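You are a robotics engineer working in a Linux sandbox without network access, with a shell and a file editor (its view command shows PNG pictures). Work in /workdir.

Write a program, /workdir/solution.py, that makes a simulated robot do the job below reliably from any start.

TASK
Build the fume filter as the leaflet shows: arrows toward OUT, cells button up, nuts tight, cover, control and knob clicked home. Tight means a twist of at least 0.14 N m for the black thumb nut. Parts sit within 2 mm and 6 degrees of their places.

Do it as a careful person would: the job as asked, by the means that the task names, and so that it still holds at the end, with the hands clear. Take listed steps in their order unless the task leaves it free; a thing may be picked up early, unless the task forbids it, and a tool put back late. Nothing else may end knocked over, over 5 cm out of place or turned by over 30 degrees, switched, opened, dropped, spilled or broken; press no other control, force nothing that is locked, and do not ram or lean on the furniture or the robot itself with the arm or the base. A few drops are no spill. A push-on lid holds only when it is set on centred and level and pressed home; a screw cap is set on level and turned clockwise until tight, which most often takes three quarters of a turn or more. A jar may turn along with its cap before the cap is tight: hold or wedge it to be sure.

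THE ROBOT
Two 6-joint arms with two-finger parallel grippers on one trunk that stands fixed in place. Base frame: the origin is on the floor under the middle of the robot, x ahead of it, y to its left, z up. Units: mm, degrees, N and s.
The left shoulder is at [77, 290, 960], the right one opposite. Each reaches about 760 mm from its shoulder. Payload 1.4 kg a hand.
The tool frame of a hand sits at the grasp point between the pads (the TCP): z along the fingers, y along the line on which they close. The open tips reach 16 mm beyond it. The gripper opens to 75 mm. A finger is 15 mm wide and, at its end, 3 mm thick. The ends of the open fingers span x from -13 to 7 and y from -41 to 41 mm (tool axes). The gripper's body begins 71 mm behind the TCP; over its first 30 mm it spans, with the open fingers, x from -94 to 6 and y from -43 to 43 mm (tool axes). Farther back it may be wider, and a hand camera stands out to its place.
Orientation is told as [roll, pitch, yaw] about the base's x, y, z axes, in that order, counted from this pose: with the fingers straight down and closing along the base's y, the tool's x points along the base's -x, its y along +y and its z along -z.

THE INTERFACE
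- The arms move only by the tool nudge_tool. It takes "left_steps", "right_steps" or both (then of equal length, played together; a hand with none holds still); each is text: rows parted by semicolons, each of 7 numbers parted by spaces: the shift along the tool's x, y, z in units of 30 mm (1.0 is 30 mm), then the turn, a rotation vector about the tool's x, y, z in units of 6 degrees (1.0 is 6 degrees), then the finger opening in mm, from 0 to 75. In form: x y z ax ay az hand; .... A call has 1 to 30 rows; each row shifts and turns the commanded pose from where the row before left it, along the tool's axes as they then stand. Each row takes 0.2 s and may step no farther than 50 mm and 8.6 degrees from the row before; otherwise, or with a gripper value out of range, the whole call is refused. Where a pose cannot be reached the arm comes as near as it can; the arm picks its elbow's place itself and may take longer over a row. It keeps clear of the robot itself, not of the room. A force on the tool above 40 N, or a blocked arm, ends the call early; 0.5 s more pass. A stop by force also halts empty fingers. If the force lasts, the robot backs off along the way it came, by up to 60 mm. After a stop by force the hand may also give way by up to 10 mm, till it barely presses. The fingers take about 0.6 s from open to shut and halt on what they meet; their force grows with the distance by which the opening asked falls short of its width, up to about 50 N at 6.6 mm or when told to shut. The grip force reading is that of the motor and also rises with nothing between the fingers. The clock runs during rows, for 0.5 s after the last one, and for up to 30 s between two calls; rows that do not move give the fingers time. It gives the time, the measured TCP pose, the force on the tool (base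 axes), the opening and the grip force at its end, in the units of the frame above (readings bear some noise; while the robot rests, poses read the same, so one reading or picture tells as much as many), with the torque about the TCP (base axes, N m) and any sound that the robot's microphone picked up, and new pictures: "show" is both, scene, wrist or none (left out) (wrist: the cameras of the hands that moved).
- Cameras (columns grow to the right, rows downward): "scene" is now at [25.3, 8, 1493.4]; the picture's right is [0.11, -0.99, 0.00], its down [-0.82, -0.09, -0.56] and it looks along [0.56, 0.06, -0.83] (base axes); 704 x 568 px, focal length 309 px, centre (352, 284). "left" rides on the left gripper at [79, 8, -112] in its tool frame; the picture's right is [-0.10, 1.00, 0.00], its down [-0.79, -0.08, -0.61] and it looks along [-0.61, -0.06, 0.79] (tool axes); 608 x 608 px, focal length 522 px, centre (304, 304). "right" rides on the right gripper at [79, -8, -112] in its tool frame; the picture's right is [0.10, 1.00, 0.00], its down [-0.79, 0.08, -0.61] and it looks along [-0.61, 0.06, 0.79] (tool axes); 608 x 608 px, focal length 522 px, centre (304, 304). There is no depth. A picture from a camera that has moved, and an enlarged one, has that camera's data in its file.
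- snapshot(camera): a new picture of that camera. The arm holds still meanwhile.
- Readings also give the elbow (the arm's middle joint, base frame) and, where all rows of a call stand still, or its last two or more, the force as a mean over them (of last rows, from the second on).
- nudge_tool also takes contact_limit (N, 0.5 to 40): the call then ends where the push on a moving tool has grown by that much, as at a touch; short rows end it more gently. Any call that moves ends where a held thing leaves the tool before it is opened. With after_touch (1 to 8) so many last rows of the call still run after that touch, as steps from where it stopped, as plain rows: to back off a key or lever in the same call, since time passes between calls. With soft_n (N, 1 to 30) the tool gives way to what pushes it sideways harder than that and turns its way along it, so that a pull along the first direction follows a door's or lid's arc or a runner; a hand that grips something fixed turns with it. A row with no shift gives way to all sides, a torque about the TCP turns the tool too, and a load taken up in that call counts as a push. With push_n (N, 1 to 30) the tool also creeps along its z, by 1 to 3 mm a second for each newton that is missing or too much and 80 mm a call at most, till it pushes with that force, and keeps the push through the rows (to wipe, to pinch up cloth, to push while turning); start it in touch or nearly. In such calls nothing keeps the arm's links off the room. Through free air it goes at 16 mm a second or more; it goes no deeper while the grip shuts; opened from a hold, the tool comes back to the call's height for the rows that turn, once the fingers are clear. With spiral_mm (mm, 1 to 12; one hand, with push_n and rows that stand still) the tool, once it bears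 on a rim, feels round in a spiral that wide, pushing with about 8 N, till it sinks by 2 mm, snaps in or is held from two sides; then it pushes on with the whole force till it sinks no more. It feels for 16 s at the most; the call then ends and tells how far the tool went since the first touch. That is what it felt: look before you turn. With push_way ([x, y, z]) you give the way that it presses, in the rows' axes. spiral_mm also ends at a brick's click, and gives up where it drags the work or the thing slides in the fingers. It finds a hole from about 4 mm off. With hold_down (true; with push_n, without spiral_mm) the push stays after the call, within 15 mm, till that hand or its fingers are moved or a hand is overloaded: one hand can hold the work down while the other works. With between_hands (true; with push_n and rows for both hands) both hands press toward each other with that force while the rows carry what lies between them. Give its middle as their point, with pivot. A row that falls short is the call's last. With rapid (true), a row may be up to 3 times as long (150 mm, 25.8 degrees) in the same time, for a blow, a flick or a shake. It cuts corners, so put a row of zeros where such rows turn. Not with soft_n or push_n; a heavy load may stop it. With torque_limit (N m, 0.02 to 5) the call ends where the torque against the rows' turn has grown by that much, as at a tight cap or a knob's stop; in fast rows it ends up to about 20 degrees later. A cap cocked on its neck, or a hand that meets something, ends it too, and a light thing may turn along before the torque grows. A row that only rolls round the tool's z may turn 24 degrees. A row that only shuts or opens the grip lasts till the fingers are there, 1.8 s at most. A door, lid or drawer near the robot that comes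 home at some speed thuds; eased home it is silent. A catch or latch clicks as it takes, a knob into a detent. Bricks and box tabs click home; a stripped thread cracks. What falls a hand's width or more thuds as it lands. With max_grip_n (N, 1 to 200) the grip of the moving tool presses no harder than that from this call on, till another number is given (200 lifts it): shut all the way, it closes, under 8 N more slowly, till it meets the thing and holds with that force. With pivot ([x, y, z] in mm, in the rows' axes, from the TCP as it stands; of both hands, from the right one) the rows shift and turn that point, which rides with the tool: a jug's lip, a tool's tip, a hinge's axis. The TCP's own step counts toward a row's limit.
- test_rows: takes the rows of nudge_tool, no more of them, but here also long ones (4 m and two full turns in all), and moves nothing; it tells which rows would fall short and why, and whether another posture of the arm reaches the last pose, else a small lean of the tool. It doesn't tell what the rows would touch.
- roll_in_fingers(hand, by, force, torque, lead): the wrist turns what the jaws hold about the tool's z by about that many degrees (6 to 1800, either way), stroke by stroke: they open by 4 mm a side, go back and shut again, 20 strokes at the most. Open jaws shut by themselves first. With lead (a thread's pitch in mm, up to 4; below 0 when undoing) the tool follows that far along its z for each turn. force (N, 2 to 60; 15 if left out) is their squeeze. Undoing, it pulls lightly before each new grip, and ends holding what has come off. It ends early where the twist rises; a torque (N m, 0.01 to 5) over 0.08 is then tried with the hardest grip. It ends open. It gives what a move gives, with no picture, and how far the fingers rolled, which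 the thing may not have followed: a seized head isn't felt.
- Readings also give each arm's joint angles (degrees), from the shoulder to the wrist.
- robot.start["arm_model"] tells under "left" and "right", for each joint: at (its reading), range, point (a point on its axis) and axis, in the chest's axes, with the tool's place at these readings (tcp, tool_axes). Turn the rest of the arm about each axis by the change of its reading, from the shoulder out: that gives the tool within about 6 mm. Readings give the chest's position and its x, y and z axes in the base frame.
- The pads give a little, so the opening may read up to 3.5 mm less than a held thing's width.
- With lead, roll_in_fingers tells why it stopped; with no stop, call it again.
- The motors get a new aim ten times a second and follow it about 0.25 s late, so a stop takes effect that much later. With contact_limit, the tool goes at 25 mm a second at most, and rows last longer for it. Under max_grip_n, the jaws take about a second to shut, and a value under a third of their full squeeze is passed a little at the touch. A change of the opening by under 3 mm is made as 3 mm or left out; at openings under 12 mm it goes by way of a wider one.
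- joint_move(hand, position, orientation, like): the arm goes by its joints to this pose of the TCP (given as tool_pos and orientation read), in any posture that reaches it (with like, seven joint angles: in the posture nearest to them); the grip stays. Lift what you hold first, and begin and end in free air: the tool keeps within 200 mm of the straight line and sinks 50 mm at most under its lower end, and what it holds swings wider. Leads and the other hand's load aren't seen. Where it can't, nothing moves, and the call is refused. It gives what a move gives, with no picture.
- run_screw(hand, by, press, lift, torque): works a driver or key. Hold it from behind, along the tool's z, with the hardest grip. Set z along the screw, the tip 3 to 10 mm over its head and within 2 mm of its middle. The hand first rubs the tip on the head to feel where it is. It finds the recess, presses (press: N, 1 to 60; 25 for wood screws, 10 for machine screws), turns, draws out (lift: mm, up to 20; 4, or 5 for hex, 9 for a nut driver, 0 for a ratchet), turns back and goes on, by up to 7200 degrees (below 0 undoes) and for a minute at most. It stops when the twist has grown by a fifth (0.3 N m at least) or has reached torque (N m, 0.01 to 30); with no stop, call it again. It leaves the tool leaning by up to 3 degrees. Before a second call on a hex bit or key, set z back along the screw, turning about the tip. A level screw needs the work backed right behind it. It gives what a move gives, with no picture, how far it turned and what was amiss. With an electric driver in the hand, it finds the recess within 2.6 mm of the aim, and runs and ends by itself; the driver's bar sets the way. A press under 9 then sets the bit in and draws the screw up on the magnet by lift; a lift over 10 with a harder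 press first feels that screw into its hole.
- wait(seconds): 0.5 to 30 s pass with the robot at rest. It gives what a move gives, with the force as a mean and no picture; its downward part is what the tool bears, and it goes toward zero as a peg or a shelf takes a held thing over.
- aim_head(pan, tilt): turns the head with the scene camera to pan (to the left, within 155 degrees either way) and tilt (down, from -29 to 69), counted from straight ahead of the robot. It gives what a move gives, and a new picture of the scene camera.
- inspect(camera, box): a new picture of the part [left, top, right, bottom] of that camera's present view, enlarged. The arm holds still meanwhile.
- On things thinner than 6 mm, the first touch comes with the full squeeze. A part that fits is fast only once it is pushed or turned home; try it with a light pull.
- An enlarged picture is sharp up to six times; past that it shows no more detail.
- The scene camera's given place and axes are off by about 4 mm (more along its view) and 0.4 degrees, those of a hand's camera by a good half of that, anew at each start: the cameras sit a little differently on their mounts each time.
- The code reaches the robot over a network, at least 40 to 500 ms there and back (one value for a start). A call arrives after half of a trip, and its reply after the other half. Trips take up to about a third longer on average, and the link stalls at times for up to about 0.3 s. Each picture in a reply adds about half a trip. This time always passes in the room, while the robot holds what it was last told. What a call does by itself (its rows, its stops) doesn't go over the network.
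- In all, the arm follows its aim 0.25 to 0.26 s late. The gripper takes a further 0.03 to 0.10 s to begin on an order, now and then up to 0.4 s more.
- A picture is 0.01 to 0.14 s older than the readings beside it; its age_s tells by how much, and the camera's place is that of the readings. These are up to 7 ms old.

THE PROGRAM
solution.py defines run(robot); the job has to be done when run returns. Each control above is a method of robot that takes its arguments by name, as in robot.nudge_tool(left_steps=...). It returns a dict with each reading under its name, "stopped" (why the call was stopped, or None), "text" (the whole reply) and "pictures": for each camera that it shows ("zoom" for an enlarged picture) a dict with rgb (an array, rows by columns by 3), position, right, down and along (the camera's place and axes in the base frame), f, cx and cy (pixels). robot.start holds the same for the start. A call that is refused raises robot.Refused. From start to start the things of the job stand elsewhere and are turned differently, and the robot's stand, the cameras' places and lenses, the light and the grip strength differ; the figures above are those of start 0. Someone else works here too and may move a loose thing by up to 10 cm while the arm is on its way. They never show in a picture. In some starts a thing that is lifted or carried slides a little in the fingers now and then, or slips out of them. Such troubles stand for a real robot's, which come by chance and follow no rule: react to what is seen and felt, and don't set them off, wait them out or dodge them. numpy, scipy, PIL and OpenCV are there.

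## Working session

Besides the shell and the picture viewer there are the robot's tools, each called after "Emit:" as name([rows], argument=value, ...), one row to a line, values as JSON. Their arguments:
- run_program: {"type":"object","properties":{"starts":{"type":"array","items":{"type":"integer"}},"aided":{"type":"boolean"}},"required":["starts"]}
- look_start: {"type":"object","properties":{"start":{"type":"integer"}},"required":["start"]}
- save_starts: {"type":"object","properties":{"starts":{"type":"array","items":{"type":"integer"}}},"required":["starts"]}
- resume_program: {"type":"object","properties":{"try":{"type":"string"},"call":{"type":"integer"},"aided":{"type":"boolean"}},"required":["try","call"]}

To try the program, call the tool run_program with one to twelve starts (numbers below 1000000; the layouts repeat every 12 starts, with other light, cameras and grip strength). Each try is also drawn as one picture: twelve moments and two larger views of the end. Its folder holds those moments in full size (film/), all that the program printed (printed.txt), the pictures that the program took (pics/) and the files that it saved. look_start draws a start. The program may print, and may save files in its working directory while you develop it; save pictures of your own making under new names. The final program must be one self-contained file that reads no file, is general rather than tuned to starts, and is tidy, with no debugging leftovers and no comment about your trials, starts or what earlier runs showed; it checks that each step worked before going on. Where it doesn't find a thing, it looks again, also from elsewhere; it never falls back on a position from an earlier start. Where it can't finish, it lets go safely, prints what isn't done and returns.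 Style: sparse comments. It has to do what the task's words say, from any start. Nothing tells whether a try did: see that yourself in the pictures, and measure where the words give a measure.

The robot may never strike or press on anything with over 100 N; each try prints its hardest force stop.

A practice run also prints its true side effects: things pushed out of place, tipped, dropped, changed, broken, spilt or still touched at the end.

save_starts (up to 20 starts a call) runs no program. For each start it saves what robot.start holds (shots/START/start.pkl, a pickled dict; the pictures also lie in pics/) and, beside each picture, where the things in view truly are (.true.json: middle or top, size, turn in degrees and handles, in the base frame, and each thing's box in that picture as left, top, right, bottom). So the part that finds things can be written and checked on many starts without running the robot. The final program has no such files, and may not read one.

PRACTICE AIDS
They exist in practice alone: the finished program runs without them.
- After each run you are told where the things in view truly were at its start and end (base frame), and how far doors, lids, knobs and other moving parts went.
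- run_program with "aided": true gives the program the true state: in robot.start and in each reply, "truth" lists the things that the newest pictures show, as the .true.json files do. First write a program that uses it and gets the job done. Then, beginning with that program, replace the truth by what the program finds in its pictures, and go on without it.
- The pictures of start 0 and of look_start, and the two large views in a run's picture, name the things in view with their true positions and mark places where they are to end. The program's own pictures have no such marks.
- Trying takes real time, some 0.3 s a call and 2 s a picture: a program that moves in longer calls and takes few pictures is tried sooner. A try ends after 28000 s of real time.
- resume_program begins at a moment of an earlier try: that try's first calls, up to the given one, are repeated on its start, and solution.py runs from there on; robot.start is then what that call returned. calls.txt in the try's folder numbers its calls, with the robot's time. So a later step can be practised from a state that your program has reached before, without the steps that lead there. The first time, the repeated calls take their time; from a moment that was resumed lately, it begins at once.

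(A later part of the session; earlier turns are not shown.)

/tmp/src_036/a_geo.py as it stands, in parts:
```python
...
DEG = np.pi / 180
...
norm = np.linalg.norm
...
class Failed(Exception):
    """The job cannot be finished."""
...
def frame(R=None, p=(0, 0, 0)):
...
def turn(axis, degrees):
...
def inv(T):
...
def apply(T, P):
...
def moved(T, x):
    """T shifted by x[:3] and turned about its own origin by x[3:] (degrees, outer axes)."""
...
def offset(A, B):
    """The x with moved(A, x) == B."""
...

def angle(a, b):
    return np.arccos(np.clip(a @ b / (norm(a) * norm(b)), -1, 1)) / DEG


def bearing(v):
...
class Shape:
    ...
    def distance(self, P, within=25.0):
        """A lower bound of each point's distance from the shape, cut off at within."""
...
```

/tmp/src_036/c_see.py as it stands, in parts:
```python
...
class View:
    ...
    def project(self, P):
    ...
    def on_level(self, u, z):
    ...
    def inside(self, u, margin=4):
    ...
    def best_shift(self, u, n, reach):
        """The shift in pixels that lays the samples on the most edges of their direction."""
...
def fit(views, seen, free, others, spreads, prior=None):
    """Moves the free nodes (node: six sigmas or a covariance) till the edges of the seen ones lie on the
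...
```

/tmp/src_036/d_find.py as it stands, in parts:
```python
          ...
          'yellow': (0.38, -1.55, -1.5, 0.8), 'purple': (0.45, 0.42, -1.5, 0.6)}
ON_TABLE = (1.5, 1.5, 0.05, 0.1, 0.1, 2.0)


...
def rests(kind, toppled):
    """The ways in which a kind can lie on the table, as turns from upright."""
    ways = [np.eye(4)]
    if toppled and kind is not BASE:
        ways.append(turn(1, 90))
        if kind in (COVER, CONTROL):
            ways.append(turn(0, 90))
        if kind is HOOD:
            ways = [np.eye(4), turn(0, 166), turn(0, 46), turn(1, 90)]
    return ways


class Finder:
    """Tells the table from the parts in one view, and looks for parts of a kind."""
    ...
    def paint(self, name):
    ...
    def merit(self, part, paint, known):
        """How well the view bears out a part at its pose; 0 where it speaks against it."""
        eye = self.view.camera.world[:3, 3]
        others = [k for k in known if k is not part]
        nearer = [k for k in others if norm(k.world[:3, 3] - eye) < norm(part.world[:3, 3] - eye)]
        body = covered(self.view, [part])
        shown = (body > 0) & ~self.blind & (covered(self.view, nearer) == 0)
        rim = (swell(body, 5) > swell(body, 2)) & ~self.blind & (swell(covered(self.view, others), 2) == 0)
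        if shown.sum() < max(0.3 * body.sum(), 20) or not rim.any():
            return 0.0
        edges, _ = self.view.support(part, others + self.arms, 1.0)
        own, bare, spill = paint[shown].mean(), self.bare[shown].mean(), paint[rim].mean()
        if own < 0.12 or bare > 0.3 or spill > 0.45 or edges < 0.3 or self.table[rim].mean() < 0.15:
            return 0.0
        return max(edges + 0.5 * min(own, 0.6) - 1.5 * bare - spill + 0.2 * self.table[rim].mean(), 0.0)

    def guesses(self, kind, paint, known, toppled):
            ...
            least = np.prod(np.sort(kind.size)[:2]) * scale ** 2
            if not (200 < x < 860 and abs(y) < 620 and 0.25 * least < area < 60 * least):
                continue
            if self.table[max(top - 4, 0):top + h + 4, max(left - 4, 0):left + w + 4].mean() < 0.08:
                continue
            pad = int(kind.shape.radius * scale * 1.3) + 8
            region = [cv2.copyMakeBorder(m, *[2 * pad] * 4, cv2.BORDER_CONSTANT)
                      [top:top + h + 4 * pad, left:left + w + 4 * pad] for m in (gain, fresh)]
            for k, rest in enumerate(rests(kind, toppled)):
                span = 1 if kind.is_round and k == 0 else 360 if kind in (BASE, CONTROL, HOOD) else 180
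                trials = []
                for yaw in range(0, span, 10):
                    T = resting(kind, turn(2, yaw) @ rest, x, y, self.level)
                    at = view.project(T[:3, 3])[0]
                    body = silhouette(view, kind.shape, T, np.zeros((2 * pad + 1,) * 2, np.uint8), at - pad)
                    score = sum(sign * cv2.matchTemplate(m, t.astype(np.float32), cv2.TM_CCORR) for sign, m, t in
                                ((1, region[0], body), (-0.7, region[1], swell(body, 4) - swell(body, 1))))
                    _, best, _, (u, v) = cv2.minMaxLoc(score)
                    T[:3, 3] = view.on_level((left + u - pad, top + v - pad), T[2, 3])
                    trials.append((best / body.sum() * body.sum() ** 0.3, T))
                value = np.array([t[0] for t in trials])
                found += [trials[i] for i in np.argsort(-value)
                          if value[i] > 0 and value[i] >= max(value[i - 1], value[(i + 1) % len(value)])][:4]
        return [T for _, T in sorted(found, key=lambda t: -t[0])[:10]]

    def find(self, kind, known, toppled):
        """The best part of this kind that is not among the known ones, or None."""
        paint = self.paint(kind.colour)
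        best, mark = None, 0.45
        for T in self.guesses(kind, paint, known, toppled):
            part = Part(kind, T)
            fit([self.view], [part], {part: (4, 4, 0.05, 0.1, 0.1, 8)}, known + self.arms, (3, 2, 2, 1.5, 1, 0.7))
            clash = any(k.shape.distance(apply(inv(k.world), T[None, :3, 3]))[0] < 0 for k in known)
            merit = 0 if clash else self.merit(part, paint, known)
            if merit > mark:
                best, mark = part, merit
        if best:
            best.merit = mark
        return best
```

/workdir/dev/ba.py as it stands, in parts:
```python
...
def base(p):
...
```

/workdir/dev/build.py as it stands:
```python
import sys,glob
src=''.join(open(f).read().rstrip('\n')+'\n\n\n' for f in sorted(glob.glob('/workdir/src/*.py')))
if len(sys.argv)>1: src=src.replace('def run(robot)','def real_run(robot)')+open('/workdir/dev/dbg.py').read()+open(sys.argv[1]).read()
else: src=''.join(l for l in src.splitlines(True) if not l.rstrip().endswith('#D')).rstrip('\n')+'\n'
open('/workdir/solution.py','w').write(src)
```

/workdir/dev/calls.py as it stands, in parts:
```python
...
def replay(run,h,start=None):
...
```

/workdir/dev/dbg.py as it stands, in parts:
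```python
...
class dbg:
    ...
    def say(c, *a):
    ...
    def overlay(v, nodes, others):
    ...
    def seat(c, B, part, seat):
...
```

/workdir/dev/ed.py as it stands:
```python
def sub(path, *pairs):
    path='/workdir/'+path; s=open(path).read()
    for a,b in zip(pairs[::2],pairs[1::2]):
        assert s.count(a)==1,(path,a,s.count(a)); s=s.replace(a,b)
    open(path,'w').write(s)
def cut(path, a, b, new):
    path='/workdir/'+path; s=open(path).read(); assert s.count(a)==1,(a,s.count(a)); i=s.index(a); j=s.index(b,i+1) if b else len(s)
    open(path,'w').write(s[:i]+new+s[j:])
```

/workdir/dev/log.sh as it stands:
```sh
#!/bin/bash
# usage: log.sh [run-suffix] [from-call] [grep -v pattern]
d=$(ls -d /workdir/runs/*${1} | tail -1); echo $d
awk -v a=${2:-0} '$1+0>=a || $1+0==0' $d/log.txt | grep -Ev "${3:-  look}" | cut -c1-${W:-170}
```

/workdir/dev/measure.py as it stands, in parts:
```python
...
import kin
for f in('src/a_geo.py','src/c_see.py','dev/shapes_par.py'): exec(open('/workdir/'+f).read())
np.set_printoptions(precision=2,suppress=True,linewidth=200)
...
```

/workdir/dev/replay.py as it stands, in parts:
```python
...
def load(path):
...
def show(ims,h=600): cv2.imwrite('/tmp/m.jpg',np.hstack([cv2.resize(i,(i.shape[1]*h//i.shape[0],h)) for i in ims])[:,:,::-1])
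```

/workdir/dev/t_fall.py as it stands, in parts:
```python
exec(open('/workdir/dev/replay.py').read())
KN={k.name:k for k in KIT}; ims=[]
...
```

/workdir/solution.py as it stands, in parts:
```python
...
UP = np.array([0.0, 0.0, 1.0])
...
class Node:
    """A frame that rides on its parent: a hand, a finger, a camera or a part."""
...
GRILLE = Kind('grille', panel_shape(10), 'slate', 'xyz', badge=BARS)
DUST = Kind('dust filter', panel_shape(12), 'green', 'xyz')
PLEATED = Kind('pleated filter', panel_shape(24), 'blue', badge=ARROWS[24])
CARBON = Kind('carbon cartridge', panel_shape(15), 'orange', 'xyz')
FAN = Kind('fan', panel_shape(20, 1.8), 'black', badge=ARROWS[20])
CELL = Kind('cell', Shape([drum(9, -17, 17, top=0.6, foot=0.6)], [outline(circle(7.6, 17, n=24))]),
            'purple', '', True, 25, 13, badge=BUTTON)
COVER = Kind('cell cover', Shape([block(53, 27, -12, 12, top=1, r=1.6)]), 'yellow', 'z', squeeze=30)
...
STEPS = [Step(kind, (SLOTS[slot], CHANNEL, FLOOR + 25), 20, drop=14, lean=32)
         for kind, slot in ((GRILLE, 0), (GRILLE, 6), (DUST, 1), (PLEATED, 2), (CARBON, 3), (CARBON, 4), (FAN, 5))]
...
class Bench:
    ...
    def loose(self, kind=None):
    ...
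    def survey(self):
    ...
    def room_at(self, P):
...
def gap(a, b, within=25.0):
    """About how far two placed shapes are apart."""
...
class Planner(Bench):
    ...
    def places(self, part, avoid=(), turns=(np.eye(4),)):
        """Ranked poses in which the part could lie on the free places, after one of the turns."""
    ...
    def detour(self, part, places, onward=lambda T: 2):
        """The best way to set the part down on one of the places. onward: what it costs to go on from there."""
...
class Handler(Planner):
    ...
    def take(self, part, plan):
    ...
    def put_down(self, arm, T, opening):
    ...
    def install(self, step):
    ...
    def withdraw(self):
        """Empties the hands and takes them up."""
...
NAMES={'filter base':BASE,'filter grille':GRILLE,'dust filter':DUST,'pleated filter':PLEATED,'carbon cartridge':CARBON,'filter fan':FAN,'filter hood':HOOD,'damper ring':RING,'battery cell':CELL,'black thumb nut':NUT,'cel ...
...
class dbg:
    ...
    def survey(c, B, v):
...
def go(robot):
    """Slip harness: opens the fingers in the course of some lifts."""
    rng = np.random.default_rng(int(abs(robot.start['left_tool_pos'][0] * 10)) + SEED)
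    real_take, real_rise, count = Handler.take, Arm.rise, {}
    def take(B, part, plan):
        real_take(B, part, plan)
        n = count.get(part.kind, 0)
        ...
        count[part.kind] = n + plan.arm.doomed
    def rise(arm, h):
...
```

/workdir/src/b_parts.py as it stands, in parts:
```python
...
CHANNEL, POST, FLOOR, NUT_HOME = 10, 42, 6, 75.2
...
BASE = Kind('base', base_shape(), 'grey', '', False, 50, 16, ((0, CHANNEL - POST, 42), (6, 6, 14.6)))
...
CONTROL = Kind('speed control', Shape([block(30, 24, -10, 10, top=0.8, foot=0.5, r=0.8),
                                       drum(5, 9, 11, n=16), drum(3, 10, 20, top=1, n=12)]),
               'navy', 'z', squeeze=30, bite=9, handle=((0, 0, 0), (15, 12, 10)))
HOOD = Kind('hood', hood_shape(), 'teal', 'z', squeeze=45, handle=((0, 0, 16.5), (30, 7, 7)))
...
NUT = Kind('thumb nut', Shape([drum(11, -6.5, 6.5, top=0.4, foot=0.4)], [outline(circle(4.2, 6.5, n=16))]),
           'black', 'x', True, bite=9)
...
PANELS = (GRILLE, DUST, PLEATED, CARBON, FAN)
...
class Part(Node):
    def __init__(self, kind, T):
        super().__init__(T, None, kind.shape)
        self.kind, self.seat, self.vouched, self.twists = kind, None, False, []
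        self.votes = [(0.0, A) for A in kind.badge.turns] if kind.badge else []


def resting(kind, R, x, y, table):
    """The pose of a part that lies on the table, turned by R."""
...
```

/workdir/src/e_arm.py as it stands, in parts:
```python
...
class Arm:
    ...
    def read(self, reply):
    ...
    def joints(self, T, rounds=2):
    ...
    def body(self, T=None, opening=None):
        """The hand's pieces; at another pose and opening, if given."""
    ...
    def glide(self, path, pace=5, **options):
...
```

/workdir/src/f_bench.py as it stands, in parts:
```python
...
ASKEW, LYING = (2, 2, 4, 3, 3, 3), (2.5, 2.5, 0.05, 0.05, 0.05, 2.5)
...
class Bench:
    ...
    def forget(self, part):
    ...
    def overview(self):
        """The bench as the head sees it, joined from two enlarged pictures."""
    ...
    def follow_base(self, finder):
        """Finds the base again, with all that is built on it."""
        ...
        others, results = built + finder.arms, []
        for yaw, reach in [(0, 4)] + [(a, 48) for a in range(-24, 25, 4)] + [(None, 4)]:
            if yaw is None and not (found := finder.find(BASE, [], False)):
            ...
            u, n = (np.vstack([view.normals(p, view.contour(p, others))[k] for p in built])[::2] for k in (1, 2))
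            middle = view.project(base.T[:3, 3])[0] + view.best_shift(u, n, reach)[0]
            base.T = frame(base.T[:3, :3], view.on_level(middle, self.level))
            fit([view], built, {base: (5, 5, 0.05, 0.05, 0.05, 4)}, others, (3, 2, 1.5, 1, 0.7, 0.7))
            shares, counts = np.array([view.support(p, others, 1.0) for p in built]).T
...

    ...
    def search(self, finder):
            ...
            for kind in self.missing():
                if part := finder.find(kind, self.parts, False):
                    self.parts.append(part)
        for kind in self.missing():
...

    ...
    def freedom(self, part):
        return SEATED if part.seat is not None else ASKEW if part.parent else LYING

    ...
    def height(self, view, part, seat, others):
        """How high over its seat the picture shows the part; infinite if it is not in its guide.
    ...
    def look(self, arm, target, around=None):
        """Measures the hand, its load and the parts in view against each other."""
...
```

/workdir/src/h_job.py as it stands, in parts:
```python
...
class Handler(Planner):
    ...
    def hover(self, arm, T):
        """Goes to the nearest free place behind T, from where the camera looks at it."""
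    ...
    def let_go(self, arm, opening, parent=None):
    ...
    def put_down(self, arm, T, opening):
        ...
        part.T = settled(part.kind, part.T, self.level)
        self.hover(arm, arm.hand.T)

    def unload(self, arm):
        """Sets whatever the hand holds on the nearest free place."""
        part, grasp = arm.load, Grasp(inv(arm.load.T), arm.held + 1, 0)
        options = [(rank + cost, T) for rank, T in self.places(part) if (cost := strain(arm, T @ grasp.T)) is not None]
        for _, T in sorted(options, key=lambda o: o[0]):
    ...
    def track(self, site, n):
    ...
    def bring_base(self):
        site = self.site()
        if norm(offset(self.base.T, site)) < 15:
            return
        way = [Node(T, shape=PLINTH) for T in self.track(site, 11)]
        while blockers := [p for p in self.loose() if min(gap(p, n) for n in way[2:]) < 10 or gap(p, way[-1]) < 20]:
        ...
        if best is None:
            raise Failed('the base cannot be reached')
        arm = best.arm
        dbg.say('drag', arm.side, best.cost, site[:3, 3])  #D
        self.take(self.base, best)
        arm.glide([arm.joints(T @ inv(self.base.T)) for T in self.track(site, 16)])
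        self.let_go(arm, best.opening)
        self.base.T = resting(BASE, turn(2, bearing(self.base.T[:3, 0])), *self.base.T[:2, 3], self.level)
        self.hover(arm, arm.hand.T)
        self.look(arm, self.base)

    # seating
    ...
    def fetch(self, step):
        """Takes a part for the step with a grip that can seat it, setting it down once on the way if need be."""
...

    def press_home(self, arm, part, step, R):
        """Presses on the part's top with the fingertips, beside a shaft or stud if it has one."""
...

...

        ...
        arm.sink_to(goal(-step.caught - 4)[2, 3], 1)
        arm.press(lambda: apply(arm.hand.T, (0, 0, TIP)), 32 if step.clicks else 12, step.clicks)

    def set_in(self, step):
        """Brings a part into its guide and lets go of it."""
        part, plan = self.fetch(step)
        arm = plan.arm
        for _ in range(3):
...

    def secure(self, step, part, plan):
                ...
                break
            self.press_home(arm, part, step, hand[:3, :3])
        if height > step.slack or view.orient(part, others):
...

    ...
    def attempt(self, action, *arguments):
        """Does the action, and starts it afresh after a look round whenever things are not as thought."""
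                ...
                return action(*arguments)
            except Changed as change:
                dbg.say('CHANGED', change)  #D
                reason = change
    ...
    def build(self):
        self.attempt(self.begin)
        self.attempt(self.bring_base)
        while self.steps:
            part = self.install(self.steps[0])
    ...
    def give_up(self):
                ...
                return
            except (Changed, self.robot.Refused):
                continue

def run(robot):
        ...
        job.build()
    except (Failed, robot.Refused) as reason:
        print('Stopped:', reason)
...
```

View /tmp/m.jpg

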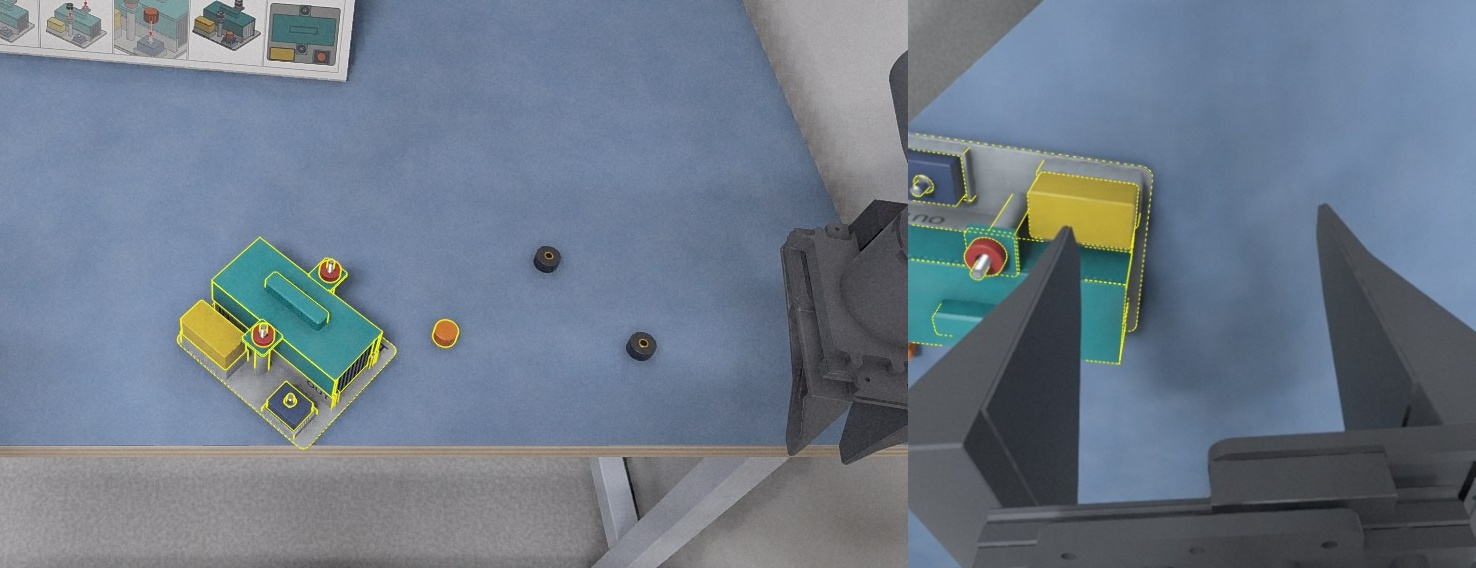

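```bash
cd /workdir; cat > /tmp/r6.py <<'E'
exec(open('/workdir/dev/replay.py').read())
B,a=load('runs/037_start10/v_1174.pkl')
view=B.overview(); hands=[n for arm in B.arms for n in arm.body()+[arm.camera]]
F=Finder(view,B.level,hands); paint=F.paint('black')
for P in ((427,-350),(518,-284)):
    u=view.project(np.array([*P,B.level+8]))[0].astype(int)
    print(u, 'hue',np.round(np.median(F.hue[u[1]-6:u[1]+6,u[0]-9:u[0]+9].reshape(-1,3),0),2).tolist(),'paint',paint[u[1]-8:u[1]+8,u[0]-9:u[0]+9].mean())
for T in F.guesses(NUT,paint,B.parts,True):
    p=Part(NUT,T); fit([view],[p],{p:(4,4,.05,.1,.1,8)},B.parts+hands,(3,2,2,1.5,1,.7)); print(p.T[:3,3],p.T[2,:3],'%.2f'%F.merit(p,paint,B.parts))
B,a=load('runs/037_start10/k_1177.pkl'); v=a[0].view(); F2=Finder(v,B.level,a[0].body()); p2=F2.paint('black'); n=F2.find(NUT,B.parts,True); print(n.T[:3,3],n.merit)
show([np.dstack([paint*255]*3).astype(np.uint8)[:,500:],dbg.overlay(v,[n],[]),np.dstack([p2*255]*3).astype(np.uint8)],450)
E
python /tmp/r6.py
```

```text
[1140  345] hue [0.25999999046325684, -0.30000001192092896, -0.8700000047683716] paint 0.48967212
[1045  258] hue [0.20000000298023224, -0.2199999988079071, -0.9300000071525574] paint 0.51477885
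[ 425.1 -348.6  750.2] [-1.  0. -0.] 0.90
[ 425.3 -349.   750.2] [-1.  0.  0.] 0.84
[ 514.8 -283.9  750.2] [-1.  0. -0.] 1.01
[ 515.1 -283.8  750.2] [-1.  0.  0.] 0.79
[ 425.3 -348.7  750.2] [-1.  0.  0.] 1.04
[ 515.2 -283.8  750.2] [-1.  0.  0.] 1.03
[ 515.3 -283.8  750.2] [-1. -0.  0.] 1.03
[ 427.6 -350.6  745.6] [-0. -0.  1.] 1.21
[ 518.1 -285.5  745.6] [ 0. -0.  1.] 1.25
[ 848.4 -583.9  750.2] [-1. -0. -0.] 0.00
[332.2  51.2 750.2] 0.966132
```

View /tmp/m.jpg

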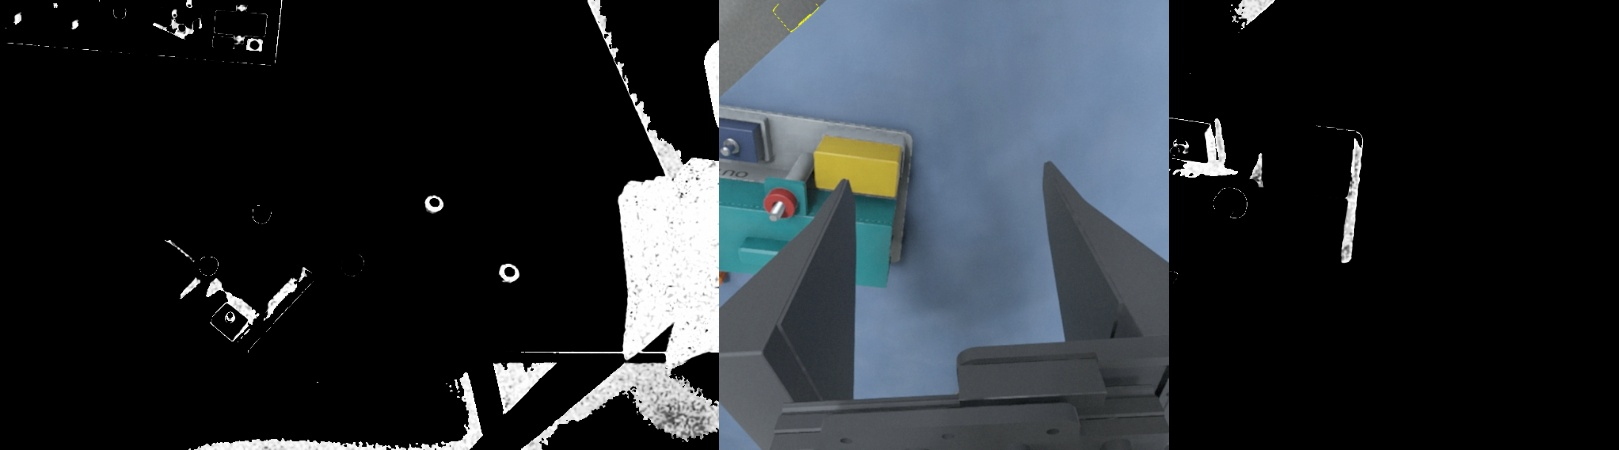

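```bash
cd /workdir; cat > /tmp/e4.py <<'E'
exec(open('/workdir/dev/ed.py').read())
D='src/d_find.py'
sub(D,"""            for k, rest in enumerate(rests(kind, toppled)):
""","""            found.append([])
            for k, rest in enumerate(rests(kind, toppled)):
""","""                found += [trials[i] for i in np.argsort(-value)
                          if value[i] > 0 and value[i] >= max(value[i - 1], value[(i + 1) % len(value)])][:4]
        return [T for _, T in sorted(found, key=lambda t: -t[0])[:10]]
""","""                found[-1] += [trials[i] for i in np.argsort(-value)
                              if value[i] > 0 and value[i] >= max(value[i - 1], value[(i + 1) % len(value)])][:4]
        found = sorted(filter(None, found), key=lambda blob: -max(value for value, _ in blob))
        return [T for blob in found[:12] for _, T in blob]
""","""        if shown.sum() < max(0.3 * body.sum(), 20) or not rim.any():
""","""        framed = self.view.inside(self.view.project(apply(part.world, part.shape.corners))[0], 0).all()
        if shown.sum() < max(0.3 * body.sum(), 20) or not rim.any() or not framed:
""")
E
python /tmp/e4.py; cat dev/t_find.py | head -40; W=160 dev/log.sh 037_start9 642 'zzzz' | awk '$1<=684' | cut -c1-150; W=160 dev/log.sh 037_start7 983 'zzzz' | awk '$1<=1016' | cut -c1-150
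```

```text
exec(open('/workdir/dev/data.py').read())
ORDER=[BASE,HOOD,COVER,PLEATED,DUST,CARBON,CARBON,KNOB,CELL,CELL,RING,RING,CONTROL,FAN,GRILLE,GRILLE,NUT,NUT]
ims=[]
for i,(s,pic) in enumerate(surveys()):
    if i>=13: break
    t0=time.time(); cam=Node(camera_frame(pic)); v=View(pic,cam); arms=[Node(shift(250,-340,960)@turn(2,-10),shape=Shape([block(190,170,-20,250,30)]))]
    F=Finder(v,740,arms); K=[]; out=[]; TP=true_parts(s)
    for k in ORDER:
        p=F.find(k,K,len(sys.argv)>1)
        if p is None: out.append(k.name+' MISSING'); continue
        K.append(p); c=[t for t in TP if t.kind is k]
        if not c: continue
        t=min(c,key=lambda t:norm(t.T[:3,3]-p.T[:3,3])); d=p.T[:3,3]-t.T[:3,3]
        if k is BASE: d0=d
        dy=0 if k.is_round else wrap(bearing(p.T[:3,0])-bearing(t.T[:3,0]),360 if k is BASE else 180)
        if norm(d-d0)>7 or abs(dy)>3.5 or abs(p.T[2,2])<.9 or p.merit<.8: out.append('%s %s %.0f m%.2f up%.0f'%(k.name,(d-d0).round(0),dy,p.merit,p.T[2,2]))
    print(s,'%.1fs'%(time.time()-t0),d0.round(0),out); ims.append(overlay(v,K,K))
mont([ims[i][:,250:1300] for i in(1,8)],'/tmp/m.png',1)
/workdir/runs/037_start9
 642  1077   look l [ 0.1  0.3 -0.2 -0.1  0.1  0. ] base:0.73 hood:0.63 cell:0.86 carb:0.87[-0.2 -2.3  1.3 -0.5 -0.2 -0.4] damp:0.93 spee:0.69 gril:0.
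 642  1077    sits 0.89 [-0.3 -0.1 -0.2  0.   0.3 -0.2]
 642  1077 SEAT carbon cartridge [ 0.5 10.  31. ] [-0.3 -0.1 -0.2  0.   0.3 -0.2] true [ 0.5  9.2 31. ] yaw 0.00 tilt 0 [746.0, 796.0] real 789
 642  1077 stage carbon cartridge [450.9 283.9 745.9] left 7.50 50.00 40.96
 645  1082   look l [ 0.2 -0.4  2.8 -0.1 -0.3 -0.1] cell:0.84 fan:0.82 carb:0.87
 648  1090   settle [-2.2  0.1 -2.8] 0.64 [-0.   0.3  0.   0.2 -0.1 -0. ] [  3.  24. 138. -23.  96.   6.]
 649  1090   look l [-0.3  0.2 -0.4  0.   0.1  0. ] fan:0.66 carb:0.90
 649  1090  landed [-2.4  0.6 -3.2  0.1  0.7  0.3] 0.88
 650  1092  take carbon cartridge [-2.9  0.6  0.4  0.   0.7  0.3]
 652  1095  gap 49.20 50.00 16.60
 656  1105   look l [-0.  0. -0.  0.  0. -0.] fan:0.99 carb:0.83
 661  1115   settle [ 3.   2.3 -1.5] 0.64 [ 0.   0.3 -0.7 -0.3  0.2 -0.1] [-30.  59.  80.  62.  55.  56.]
 671  1129   look l [-1.2  6.   2.5 -0.5  0.3  0.2] fan:0.51[ 2.7 -7.1  0.  -0.  -0.  -4. ] carb:0.47[ 0.4 -9.4 -0.   0.   0.   0.4]
 671  1129 fetch carbon cartridge [443.3 350.5 763.4] left 1.74 15.00 19.99
 674  1136   look l [0.2 0.9 1.3 0.7 0.2 0.1] fan:0.75 carb:0.40[ 1.3 -2.9 -0.  -0.1 -0.  -1. ]
 677  1142   settle [-0.7 -1.  -1.4] 0.59 [ 0.   0.2  0.1 -0.1 -0.2 -0. ] [ -8.  26. 113.  20.  89.  -3.]
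 678  1142   look l [ 0.1 -0.4 -0.1  0.3 -0.1 -0. ] fan:0.86 carb:0.45
 678  1142  landed [-0.6 -1.9 -1.3  0.2  0.1 -0.4] 1.03
 679  1144  take carbon cartridge [-0.6 -2.  -0.3  0.1  0.2 -0.5]
 681  1148  gap 0.00 15.00 28.20
 683  1150 CHANGED the carbon cartridge was not gripped
/workdir/runs/037_start7
 983  1552   base? 0 0.73 [-1.5  0.1 -0.   0.1 -0.1  0. ]
 983  1552 survey level 737.95 missing [] real 1124
 983  1552 TILTED [('carbon cartridge', [439.0, -50.0, 771.0], 90), ('carbon cartridge', [425.0, -63.0, 771.0], 180), ('battery cell', [435.0, 220.0, 
 983  1552 stage cell [440.3 219.1 755. ] left 4.85 18.05 19.99
 986  1562   look l [ 0.6 -0.3  0.2 -0.  -0.1 -0. ] cell:0.83[-2.2  0.9 -0.  -0.  -0.   0. ]
 989  1568   settle [-0.3  0.1 -0.6] 0.16 [-0.  -0.1  0.3 -0.3 -0.   0.1] [ 22.  58.  66.  72. 103. -36.]
 990  1568   look l [ 0.1  0.1 -0.3  0.   0.1  0. ] cell:0.87
 990  1568  landed [ 0.  -0.1 -1.1  0.   0.   0.1] 0.04
 992  1570  take cell [ 0.6  1.3 -1.7 -0.   0.   0.3]
 994  1573  gap 16.80 18.05 21.70
 998  1581   look l [-0.1  0.3  1.1 -0.2  0.1  0.1] hood:0.65 cell:0.84
1004  1592   settle [ 4.1 -0.2 -0.6] 0.51 [ 0.1  0.5 -1.   0.6  0.1  0. ] [ -2.  31. 144. -42.  65.  32.]
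1015  1607   look l [ 0.3 -0.7  2.4  0.2  0.1  0.1] hood:0.59[-1.8  0.2 -0.  -0.  -0.  -2.2] cell:0.00
1015  1607 CHANGED the cell is not where it was
```

```bash
cd /workdir; for s in 2 5 6; do echo == $s; grep -E "wring|SEAT thumb|> " runs/036_start$s/log.txt | awk '$1>950' | grep -E "wring|SEAT|heard" | awk '{ if ($3=="wring") { if ($6>0.05) printf "%s(%s,%s) ", $4,$5,$7 } else print "\n" $1,$3,$4,$5,$6,$7 }' | cut -c1-700; done; python dev/t_find.py 2>&1 | tail -13
```

```text
== 2

1009 SEAT thumb nut [ 0.
14.01(0.24,1.90) 9.51(0.29,2.00) 5.01(0.27,1.53) 0.51(0.40,2.66) 
1218 SEAT thumb nut [ 0.

1277 SEAT thumb nut [ 0.
14.03(0.22,1.45) 9.53(0.26,1.66) 5.03(0.28,1.97) 0.53(0.34,2.24) 
1491 SEAT thumb nut [ 0.

1520 > nudge_tool the right tool
== 5

969 SEAT thumb nut [ 0.
14.11(0.33,2.19) 
1165 SEAT thumb nut [ 0.

1198 SEAT thumb nut [ 0.
14.08(0.18,1.38) 9.58(0.25,1.49) 5.08(0.26,1.74) 0.58(0.34,1.93) 
1400 SEAT thumb nut [ 0.

1420 > nudge_tool heard: snap 
== 6

1001 SEAT thumb nut [ 0.
14.10(0.18,1.73) 9.60(0.24,1.61) 5.10(0.28,2.06) 0.60(0.32,2.18) 
1211 SEAT thumb nut [ 0.

1248 SEAT thumb nut [ 0.
14.37(0.20,1.78) 9.87(0.24,1.96) 5.37(0.28,2.29) 0.87(0.28,2.26) -3.63(0.30,2.44) -8.13(0.33,2.41) 
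1466 SEAT thumb nut [ 0.

1494 > nudge_tool heard: snap 
12 3.7s [ 0. -1. -0.] []
13 3.6s [ 2. -0.  0.] []
14 3.7s [2. 2. 0.] []
15 4.0s [-4.  8. -0.] []
16 4.1s [ 0.  7. -0.] []
17 3.9s [ 7.  6. -0.] []
18 3.3s [10.  1.  0.] ['thumb nut [121. 338.  -0.] 0 m0.56 up1']
19 4.7s [-8.  0. -0.] []
20 4.2s [10. -1.  0.] []
21 3.8s [-5.  0. -0.] []
23 3.6s [ 7. -4. -0.] []
0 3.9s [ 2. -5. -0.] ['grille [-1.  0.  0.] 4 m0.97 up1']
3 4.1s [-4.  2. -0.] []
```

```bash
cd /workdir; cat > /tmp/e5.py <<'E'
exec(open('/workdir/dev/ed.py').read())
D='src/d_find.py'; B='src/f_bench.py'; J='src/h_job.py'; G='src/a_geo.py'
sub(G,"def angle(a, b):",'''def leans(T):
    return abs(T[2, :3]).max() < np.cos(3 * DEG)


def angle(a, b):''')
sub(D,"ON_TABLE = (1.5, 1.5, 0.05, 0.1, 0.1, 2.0)\n","",
"""        if kind is HOOD:
""","""        if kind in PANELS:
            ways += [turn(1, a) for a in (25, 48, 70)]
        if kind is HOOD:
""",
"span = 1 if kind.is_round and k == 0 else 360 if kind in (BASE, CONTROL, HOOD) else 180",
"span = 1 if kind.is_round and k == 0 else 360 if kind in (BASE, CONTROL) or leans(rest) else 180")
cut(D,"    def find(self, kind, known, toppled):",None,'''    def refine(self, part, others):
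        """Fits a guess to the view. One that leans may tilt, but stays in touch with the table."""
        if not leans(part.T):
            return fit([self.view], [part], {part: (4, 4, 0.05, 0.1, 0.1, 8)}, others, (3, 2, 2, 1.5, 1, 0.7))
        for spreads in ((4, 3, 3), (2, 2, 1.5), (1, 0.7)):
            fit([self.view], [part], {part: (4, 4, 1, 8, 8, 8)}, others, spreads)
            z = resting(part.kind, part.T, 0, 0, self.level)[2, 3]
            part.T[:3, 3] = self.view.on_level(self.view.project(part.T[:3, 3])[0], z)

    def find(self, kind, known, toppled):
        """The best part of this kind that is not among the known ones, or None."""
        paint, found = self.paint(kind.colour), []
        for T in self.guesses(kind, paint, known, toppled):
            part = Part(kind, T)
            self.refine(part, known + self.arms)
            if all(k.shape.distance(apply(inv(k.world), T[None, :3, 3]))[0] >= 0 for k in known):
                part.merit = self.merit(part, paint, known) - 0.06 * leans(T)
                found += [part] * (part.merit > 0.45)
        return max(found, key=lambda p: p.merit, default=None)
''')
sub('src/b_parts.py',"self.kind, self.seat, self.vouched, self.twists = kind, None, False, []","self.kind, self.seat, self.vouched, self.merit, self.twists = kind, None, False, 0, []")
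sub(D,"found += [part] * (part.merit > 0.45)\n        return max(found, key","found.append(part)\n        return max((p for p in found if p.merit > 0.45), key")
sub(B,"ASKEW if part.parent else LYING","ASKEW if part.parent or leans(part.T) else LYING",
"""                if part := finder.find(kind, self.parts, False):
""","""                if (part := finder.find(kind, self.parts, False)) and part.merit > 0.75:
""",
"[(0, 4)] + [(a, 48) for a in range(-24, 25, 4)] + [(None, 4)]:","[(0, 4), *itertools.product(range(-32, 33, 4), (48, 150)), (None, 4)]:",
"""            middle = view.project(base.T[:3, 3])[0] + view.best_shift(u, n, reach)[0]
            base.T = frame(base.T[:3, :3], view.on_level(middle, self.level))
""","""            miss = view.best_shift(u, n, reach)[0]
            miss += view.best_shift(u + miss, n, reach // 8 + 1)[0]
            base.T = frame(base.T[:3, :3], view.on_level(view.project(base.T[:3, 3])[0] + miss, self.level))
""")
sub(J,"        if norm(offset(self.base.T, site)) < 15:\n            return\n","        if norm(offset(self.base.T, site)) < 40 or any(p.kind is HOOD and p.parent for p in self.parts):\n            return\n",
"""            raise Failed('the base cannot be reached')
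""","""            return
""","""        arm.glide([arm.joints(T @ inv(self.base.T)) for T in self.track(site, 16)])
        self.let_go(arm, best.opening)
        self.base.T = resting(BASE, turn(2, bearing(self.base.T[:3, 0])), *self.base.T[:2, 3], self.level)
""","""        try:
            arm.glide([arm.joints(T @ inv(self.base.T)) for T in self.track(site, 16)])
        finally:
            self.let_go(arm, best.opening)
            self.base.T = resting(BASE, turn(2, bearing(self.base.T[:3, 0])), *self.base.T[:2, 3], self.level)
""","        self.attempt(self.bring_base)\n","",
"        part, plan = self.fetch(step)\n","        self.bring_base()\n        part, plan = self.fetch(step)\n",
"def press_home(self, arm, part, step, R):","def press_home(self, arm, part, step, R, force):",
"32 if step.clicks else 12, step.clicks)","force, step.clicks)",
"self.press_home(arm, part, step, hand[:3, :3])","self.press_home(arm, part, step, hand[:3, :3], 32 if step.clicks else (12, 25)[presses])",
"            except Changed as change:\n","            except (Changed, self.robot.Refused, ValueError) as change:\n",
"except (Failed, robot.Refused) as reason:","except Failed as reason:",
"            except (Changed, self.robot.Refused):\n                continue","            except (Changed, self.robot.Refused, ValueError):\n                continue")
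sub(J,"""        self.hover(arm, arm.hand.T)
        nut.T = nut.seat = frame(nut.seat[:3, :3], (*nut.seat[:2, 3], NUT_HOME))
        self.look(arm, self.base)
""","""        self.hover(arm, arm.hand.T)
        home = frame(nut.seat[:3, :3], (*nut.seat[:2, 3], NUT_HOME))
        if self.height(self.look(arm, self.base), nut, home, self.parts + arm.body()) > 2.5:
            self.doubts.append('a thumb nut is not seen down on its ring')
        nut.T = nut.seat = home
""")
sub(J,"dbg.say('CHANGED', change)  #D","dbg.say('CHANGED', change if isinstance(change, Changed) else traceback.format_exc())  #D")
E
python /tmp/e5.py; cat > /tmp/r7.py <<'E'
exec(open('/workdir/dev/replay.py').read())
rng=np.random.default_rng(1); dbg.f=open('/dev/null','w')
for f in ['037_start10/v_0042','037_start10/v_0347','037_start10/v_0594','037_start7/v_0620','037_start7/v_1204','037_start8/v_0889','037_start9/v_0853','037_start9/v_1162']:
    B,a=load('runs/%s.pkl'%f); view=B.overview(); F=Finder(view,B.level,[]); B.follow_base(F); T0=B.base.T; out=[]
    for k in range(4):
        a=rng.uniform(0,6.3); B.base.T=moved(T0,np.r_[100*np.cos(a),100*np.sin(a),0,0,0,rng.uniform(-30,30)]); t=time.time(); B.follow_base(F); out.append('%.1f'%norm(offset(T0,B.base.T)))
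    print(f,out,'%.1fs'%(time.time()-t))
E
python /tmp/r7.py; python dev/t_fall.py 2>&1 | tail -12
```

```text
037_start10/v_0042 ['0.1', '0.1', '0.1', '0.1'] 5.2s
037_start10/v_0347 ['0.7', '0.1', '1.5', '0.1'] 6.5s
037_start10/v_0594 ['0.1', '0.1', '0.1', '0.3'] 8.0s
037_start7/v_0620 ['0.1', '0.1', '0.2', '0.1'] 8.8s
037_start7/v_1204 ['0.1', '0.2', '0.1', '0.6'] 10.1s
037_start8/v_0889 ['0.0', '0.1', '0.1', '5.2'] 12.2s
037_start9/v_0853 ['2.7', '0.2', '0.8', '3.1'] 9.4s
037_start9/v_1162 ['0.1', '0.1', '0.1', '0.0'] 11.6s
_start7/c_0054 LAID cell 0.1s m1.32 d[5. 3. 0.] up[-1.  0.  0.] [0.21] zdot 1.0
_start7/c_0098 LAID knob 0.1s m1.47 d[-1.  2. -0.] up[-1.  0.  0.] [] zdot 1.0
_start7/c_0141 LAID knob 0.1s m1.48 d[-1. -0.  0.] up[ 0.  0. -1.] [0.71] zdot 1.0
_start7/c_0225 LAID thumb nu 0.1s m1.36 d[-1.  2.  0.] up[-1.  0.  0.] [] zdot -1.0
_start7/c_0265 LAID thumb nu 0.1s m1.37 d[-1.  2.  0.] up[0. 0. 1.] [] zdot -1.0
_start7/c_0302 LAID cell cov 0.3s m1.38 d[-2.  6.  0.] up[0. 1. 0.] [] zdot -1.0
_start7/c_0360 LAID cell cov 0.3s m1.38 d[-2. -2.  0.] up[0. 1. 0.] [] zdot -1.0
_start7/c_0397 LAID speed co 0.4s m1.22 d[-3.  1.  0.] up[-1.  0.  0.] [] zdot 1.0
_start7/c_0444 LAID grille 4.1s m1.38 d[ 0. -1.  0.] up[1. 0. 0.] [-0.9, 0.9] zdot -1.0
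_start7/c_0481 LAID pleated  2.0s m1.36 d[ 1. -0.  0.] up[-1.  0.  0.] [0.91, 0.68, 0.08, -0.04] zdot 1.0
_start7/c_0515 LAID dust fil 1.9s m1.30 d[ 1. -1.  0.] up[-1.  0.  0.] [] zdot -0.0
_start7/c_0551 LAID carbon c 2.0s m1.37 d[ 0.  0. -0.] up[-1.  0.  0.] [] zdot -1.0
```

```bash
cd /workdir; cat > dev/x4.py <<'E'
def go(robot):
    """Leans panels on neighbours, then builds the first steps."""
    rng = np.random.default_rng(int(abs(robot.start['left_tool_pos'][0] * 10)))
    B = Handler(robot); B.attempt(B.begin); B.attempt(B.bring_base)
    def lean(kind):
        part = B.loose(kind)[0]
        others = [p for p in B.parts if p is not part and p.parent is None and (p is B.base or p.kind in (CELL, PLEATED, FAN, CARBON, HOOD, COVER)) and p.T[0, 3] < 620]
        for n in rng.permutation(len(others))[:5]:
            nb = others[n]; places = []; want = rng.uniform(4, 22)
            for a in range(0, 360, 20):
                for d in range(130, 20, -4):
                    T = resting(kind, turn(2, a) @ turn(1, 32), *(nb.T[:2, 3] - d * turn(2, a)[:2, 0]), B.level)
                    if gap(Node(T, shape=part.shape), nb) < want: break
                if B.room_at(T[None, :3, 3])[0] > 45 and all(gap(Node(T, shape=part.shape), p) > 3 for p in B.parts if p is not part): places.append((0, T))
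            for _, T in places:
                if plan := B.detour(part, [(0, T)]):
                    dbg.say('LEAN', kind.name, 'on', nb.kind.name, want, T[:3, 3])
                    B.take(part, plan); B.put_down(plan.arm, plan.T, plan.release); B.forget(part); B.survey()
                    dbg.say('TILTED', [(t['name'][:12], t['centre'], t['tilt']) for t in dbg.robot.truth or [] if t.get('tilt', 0) > 3 and t['name'] in NAMES])
                    dbg.say('MINE', [(p.kind.name[:8], p.T[:3, 3].round(), round(angle(p.T[:3, 2], UP))) for p in B.loose() if p.T[2, 2] < .999])
                    return
    for kind in (GRILLE, DUST, FAN, CARBON):
        try: lean(kind)
        except Changed as e: dbg.say('CHANGED', e); B.withdraw(); B.survey()
    for step in STEPS[:9]: B.install(step)
    B.survey()
E
python dev/build.py dev/x4.py && python -c "import ast;ast.parse(open('/workdir/solution.py').read())"
```

```text
(no output)
```

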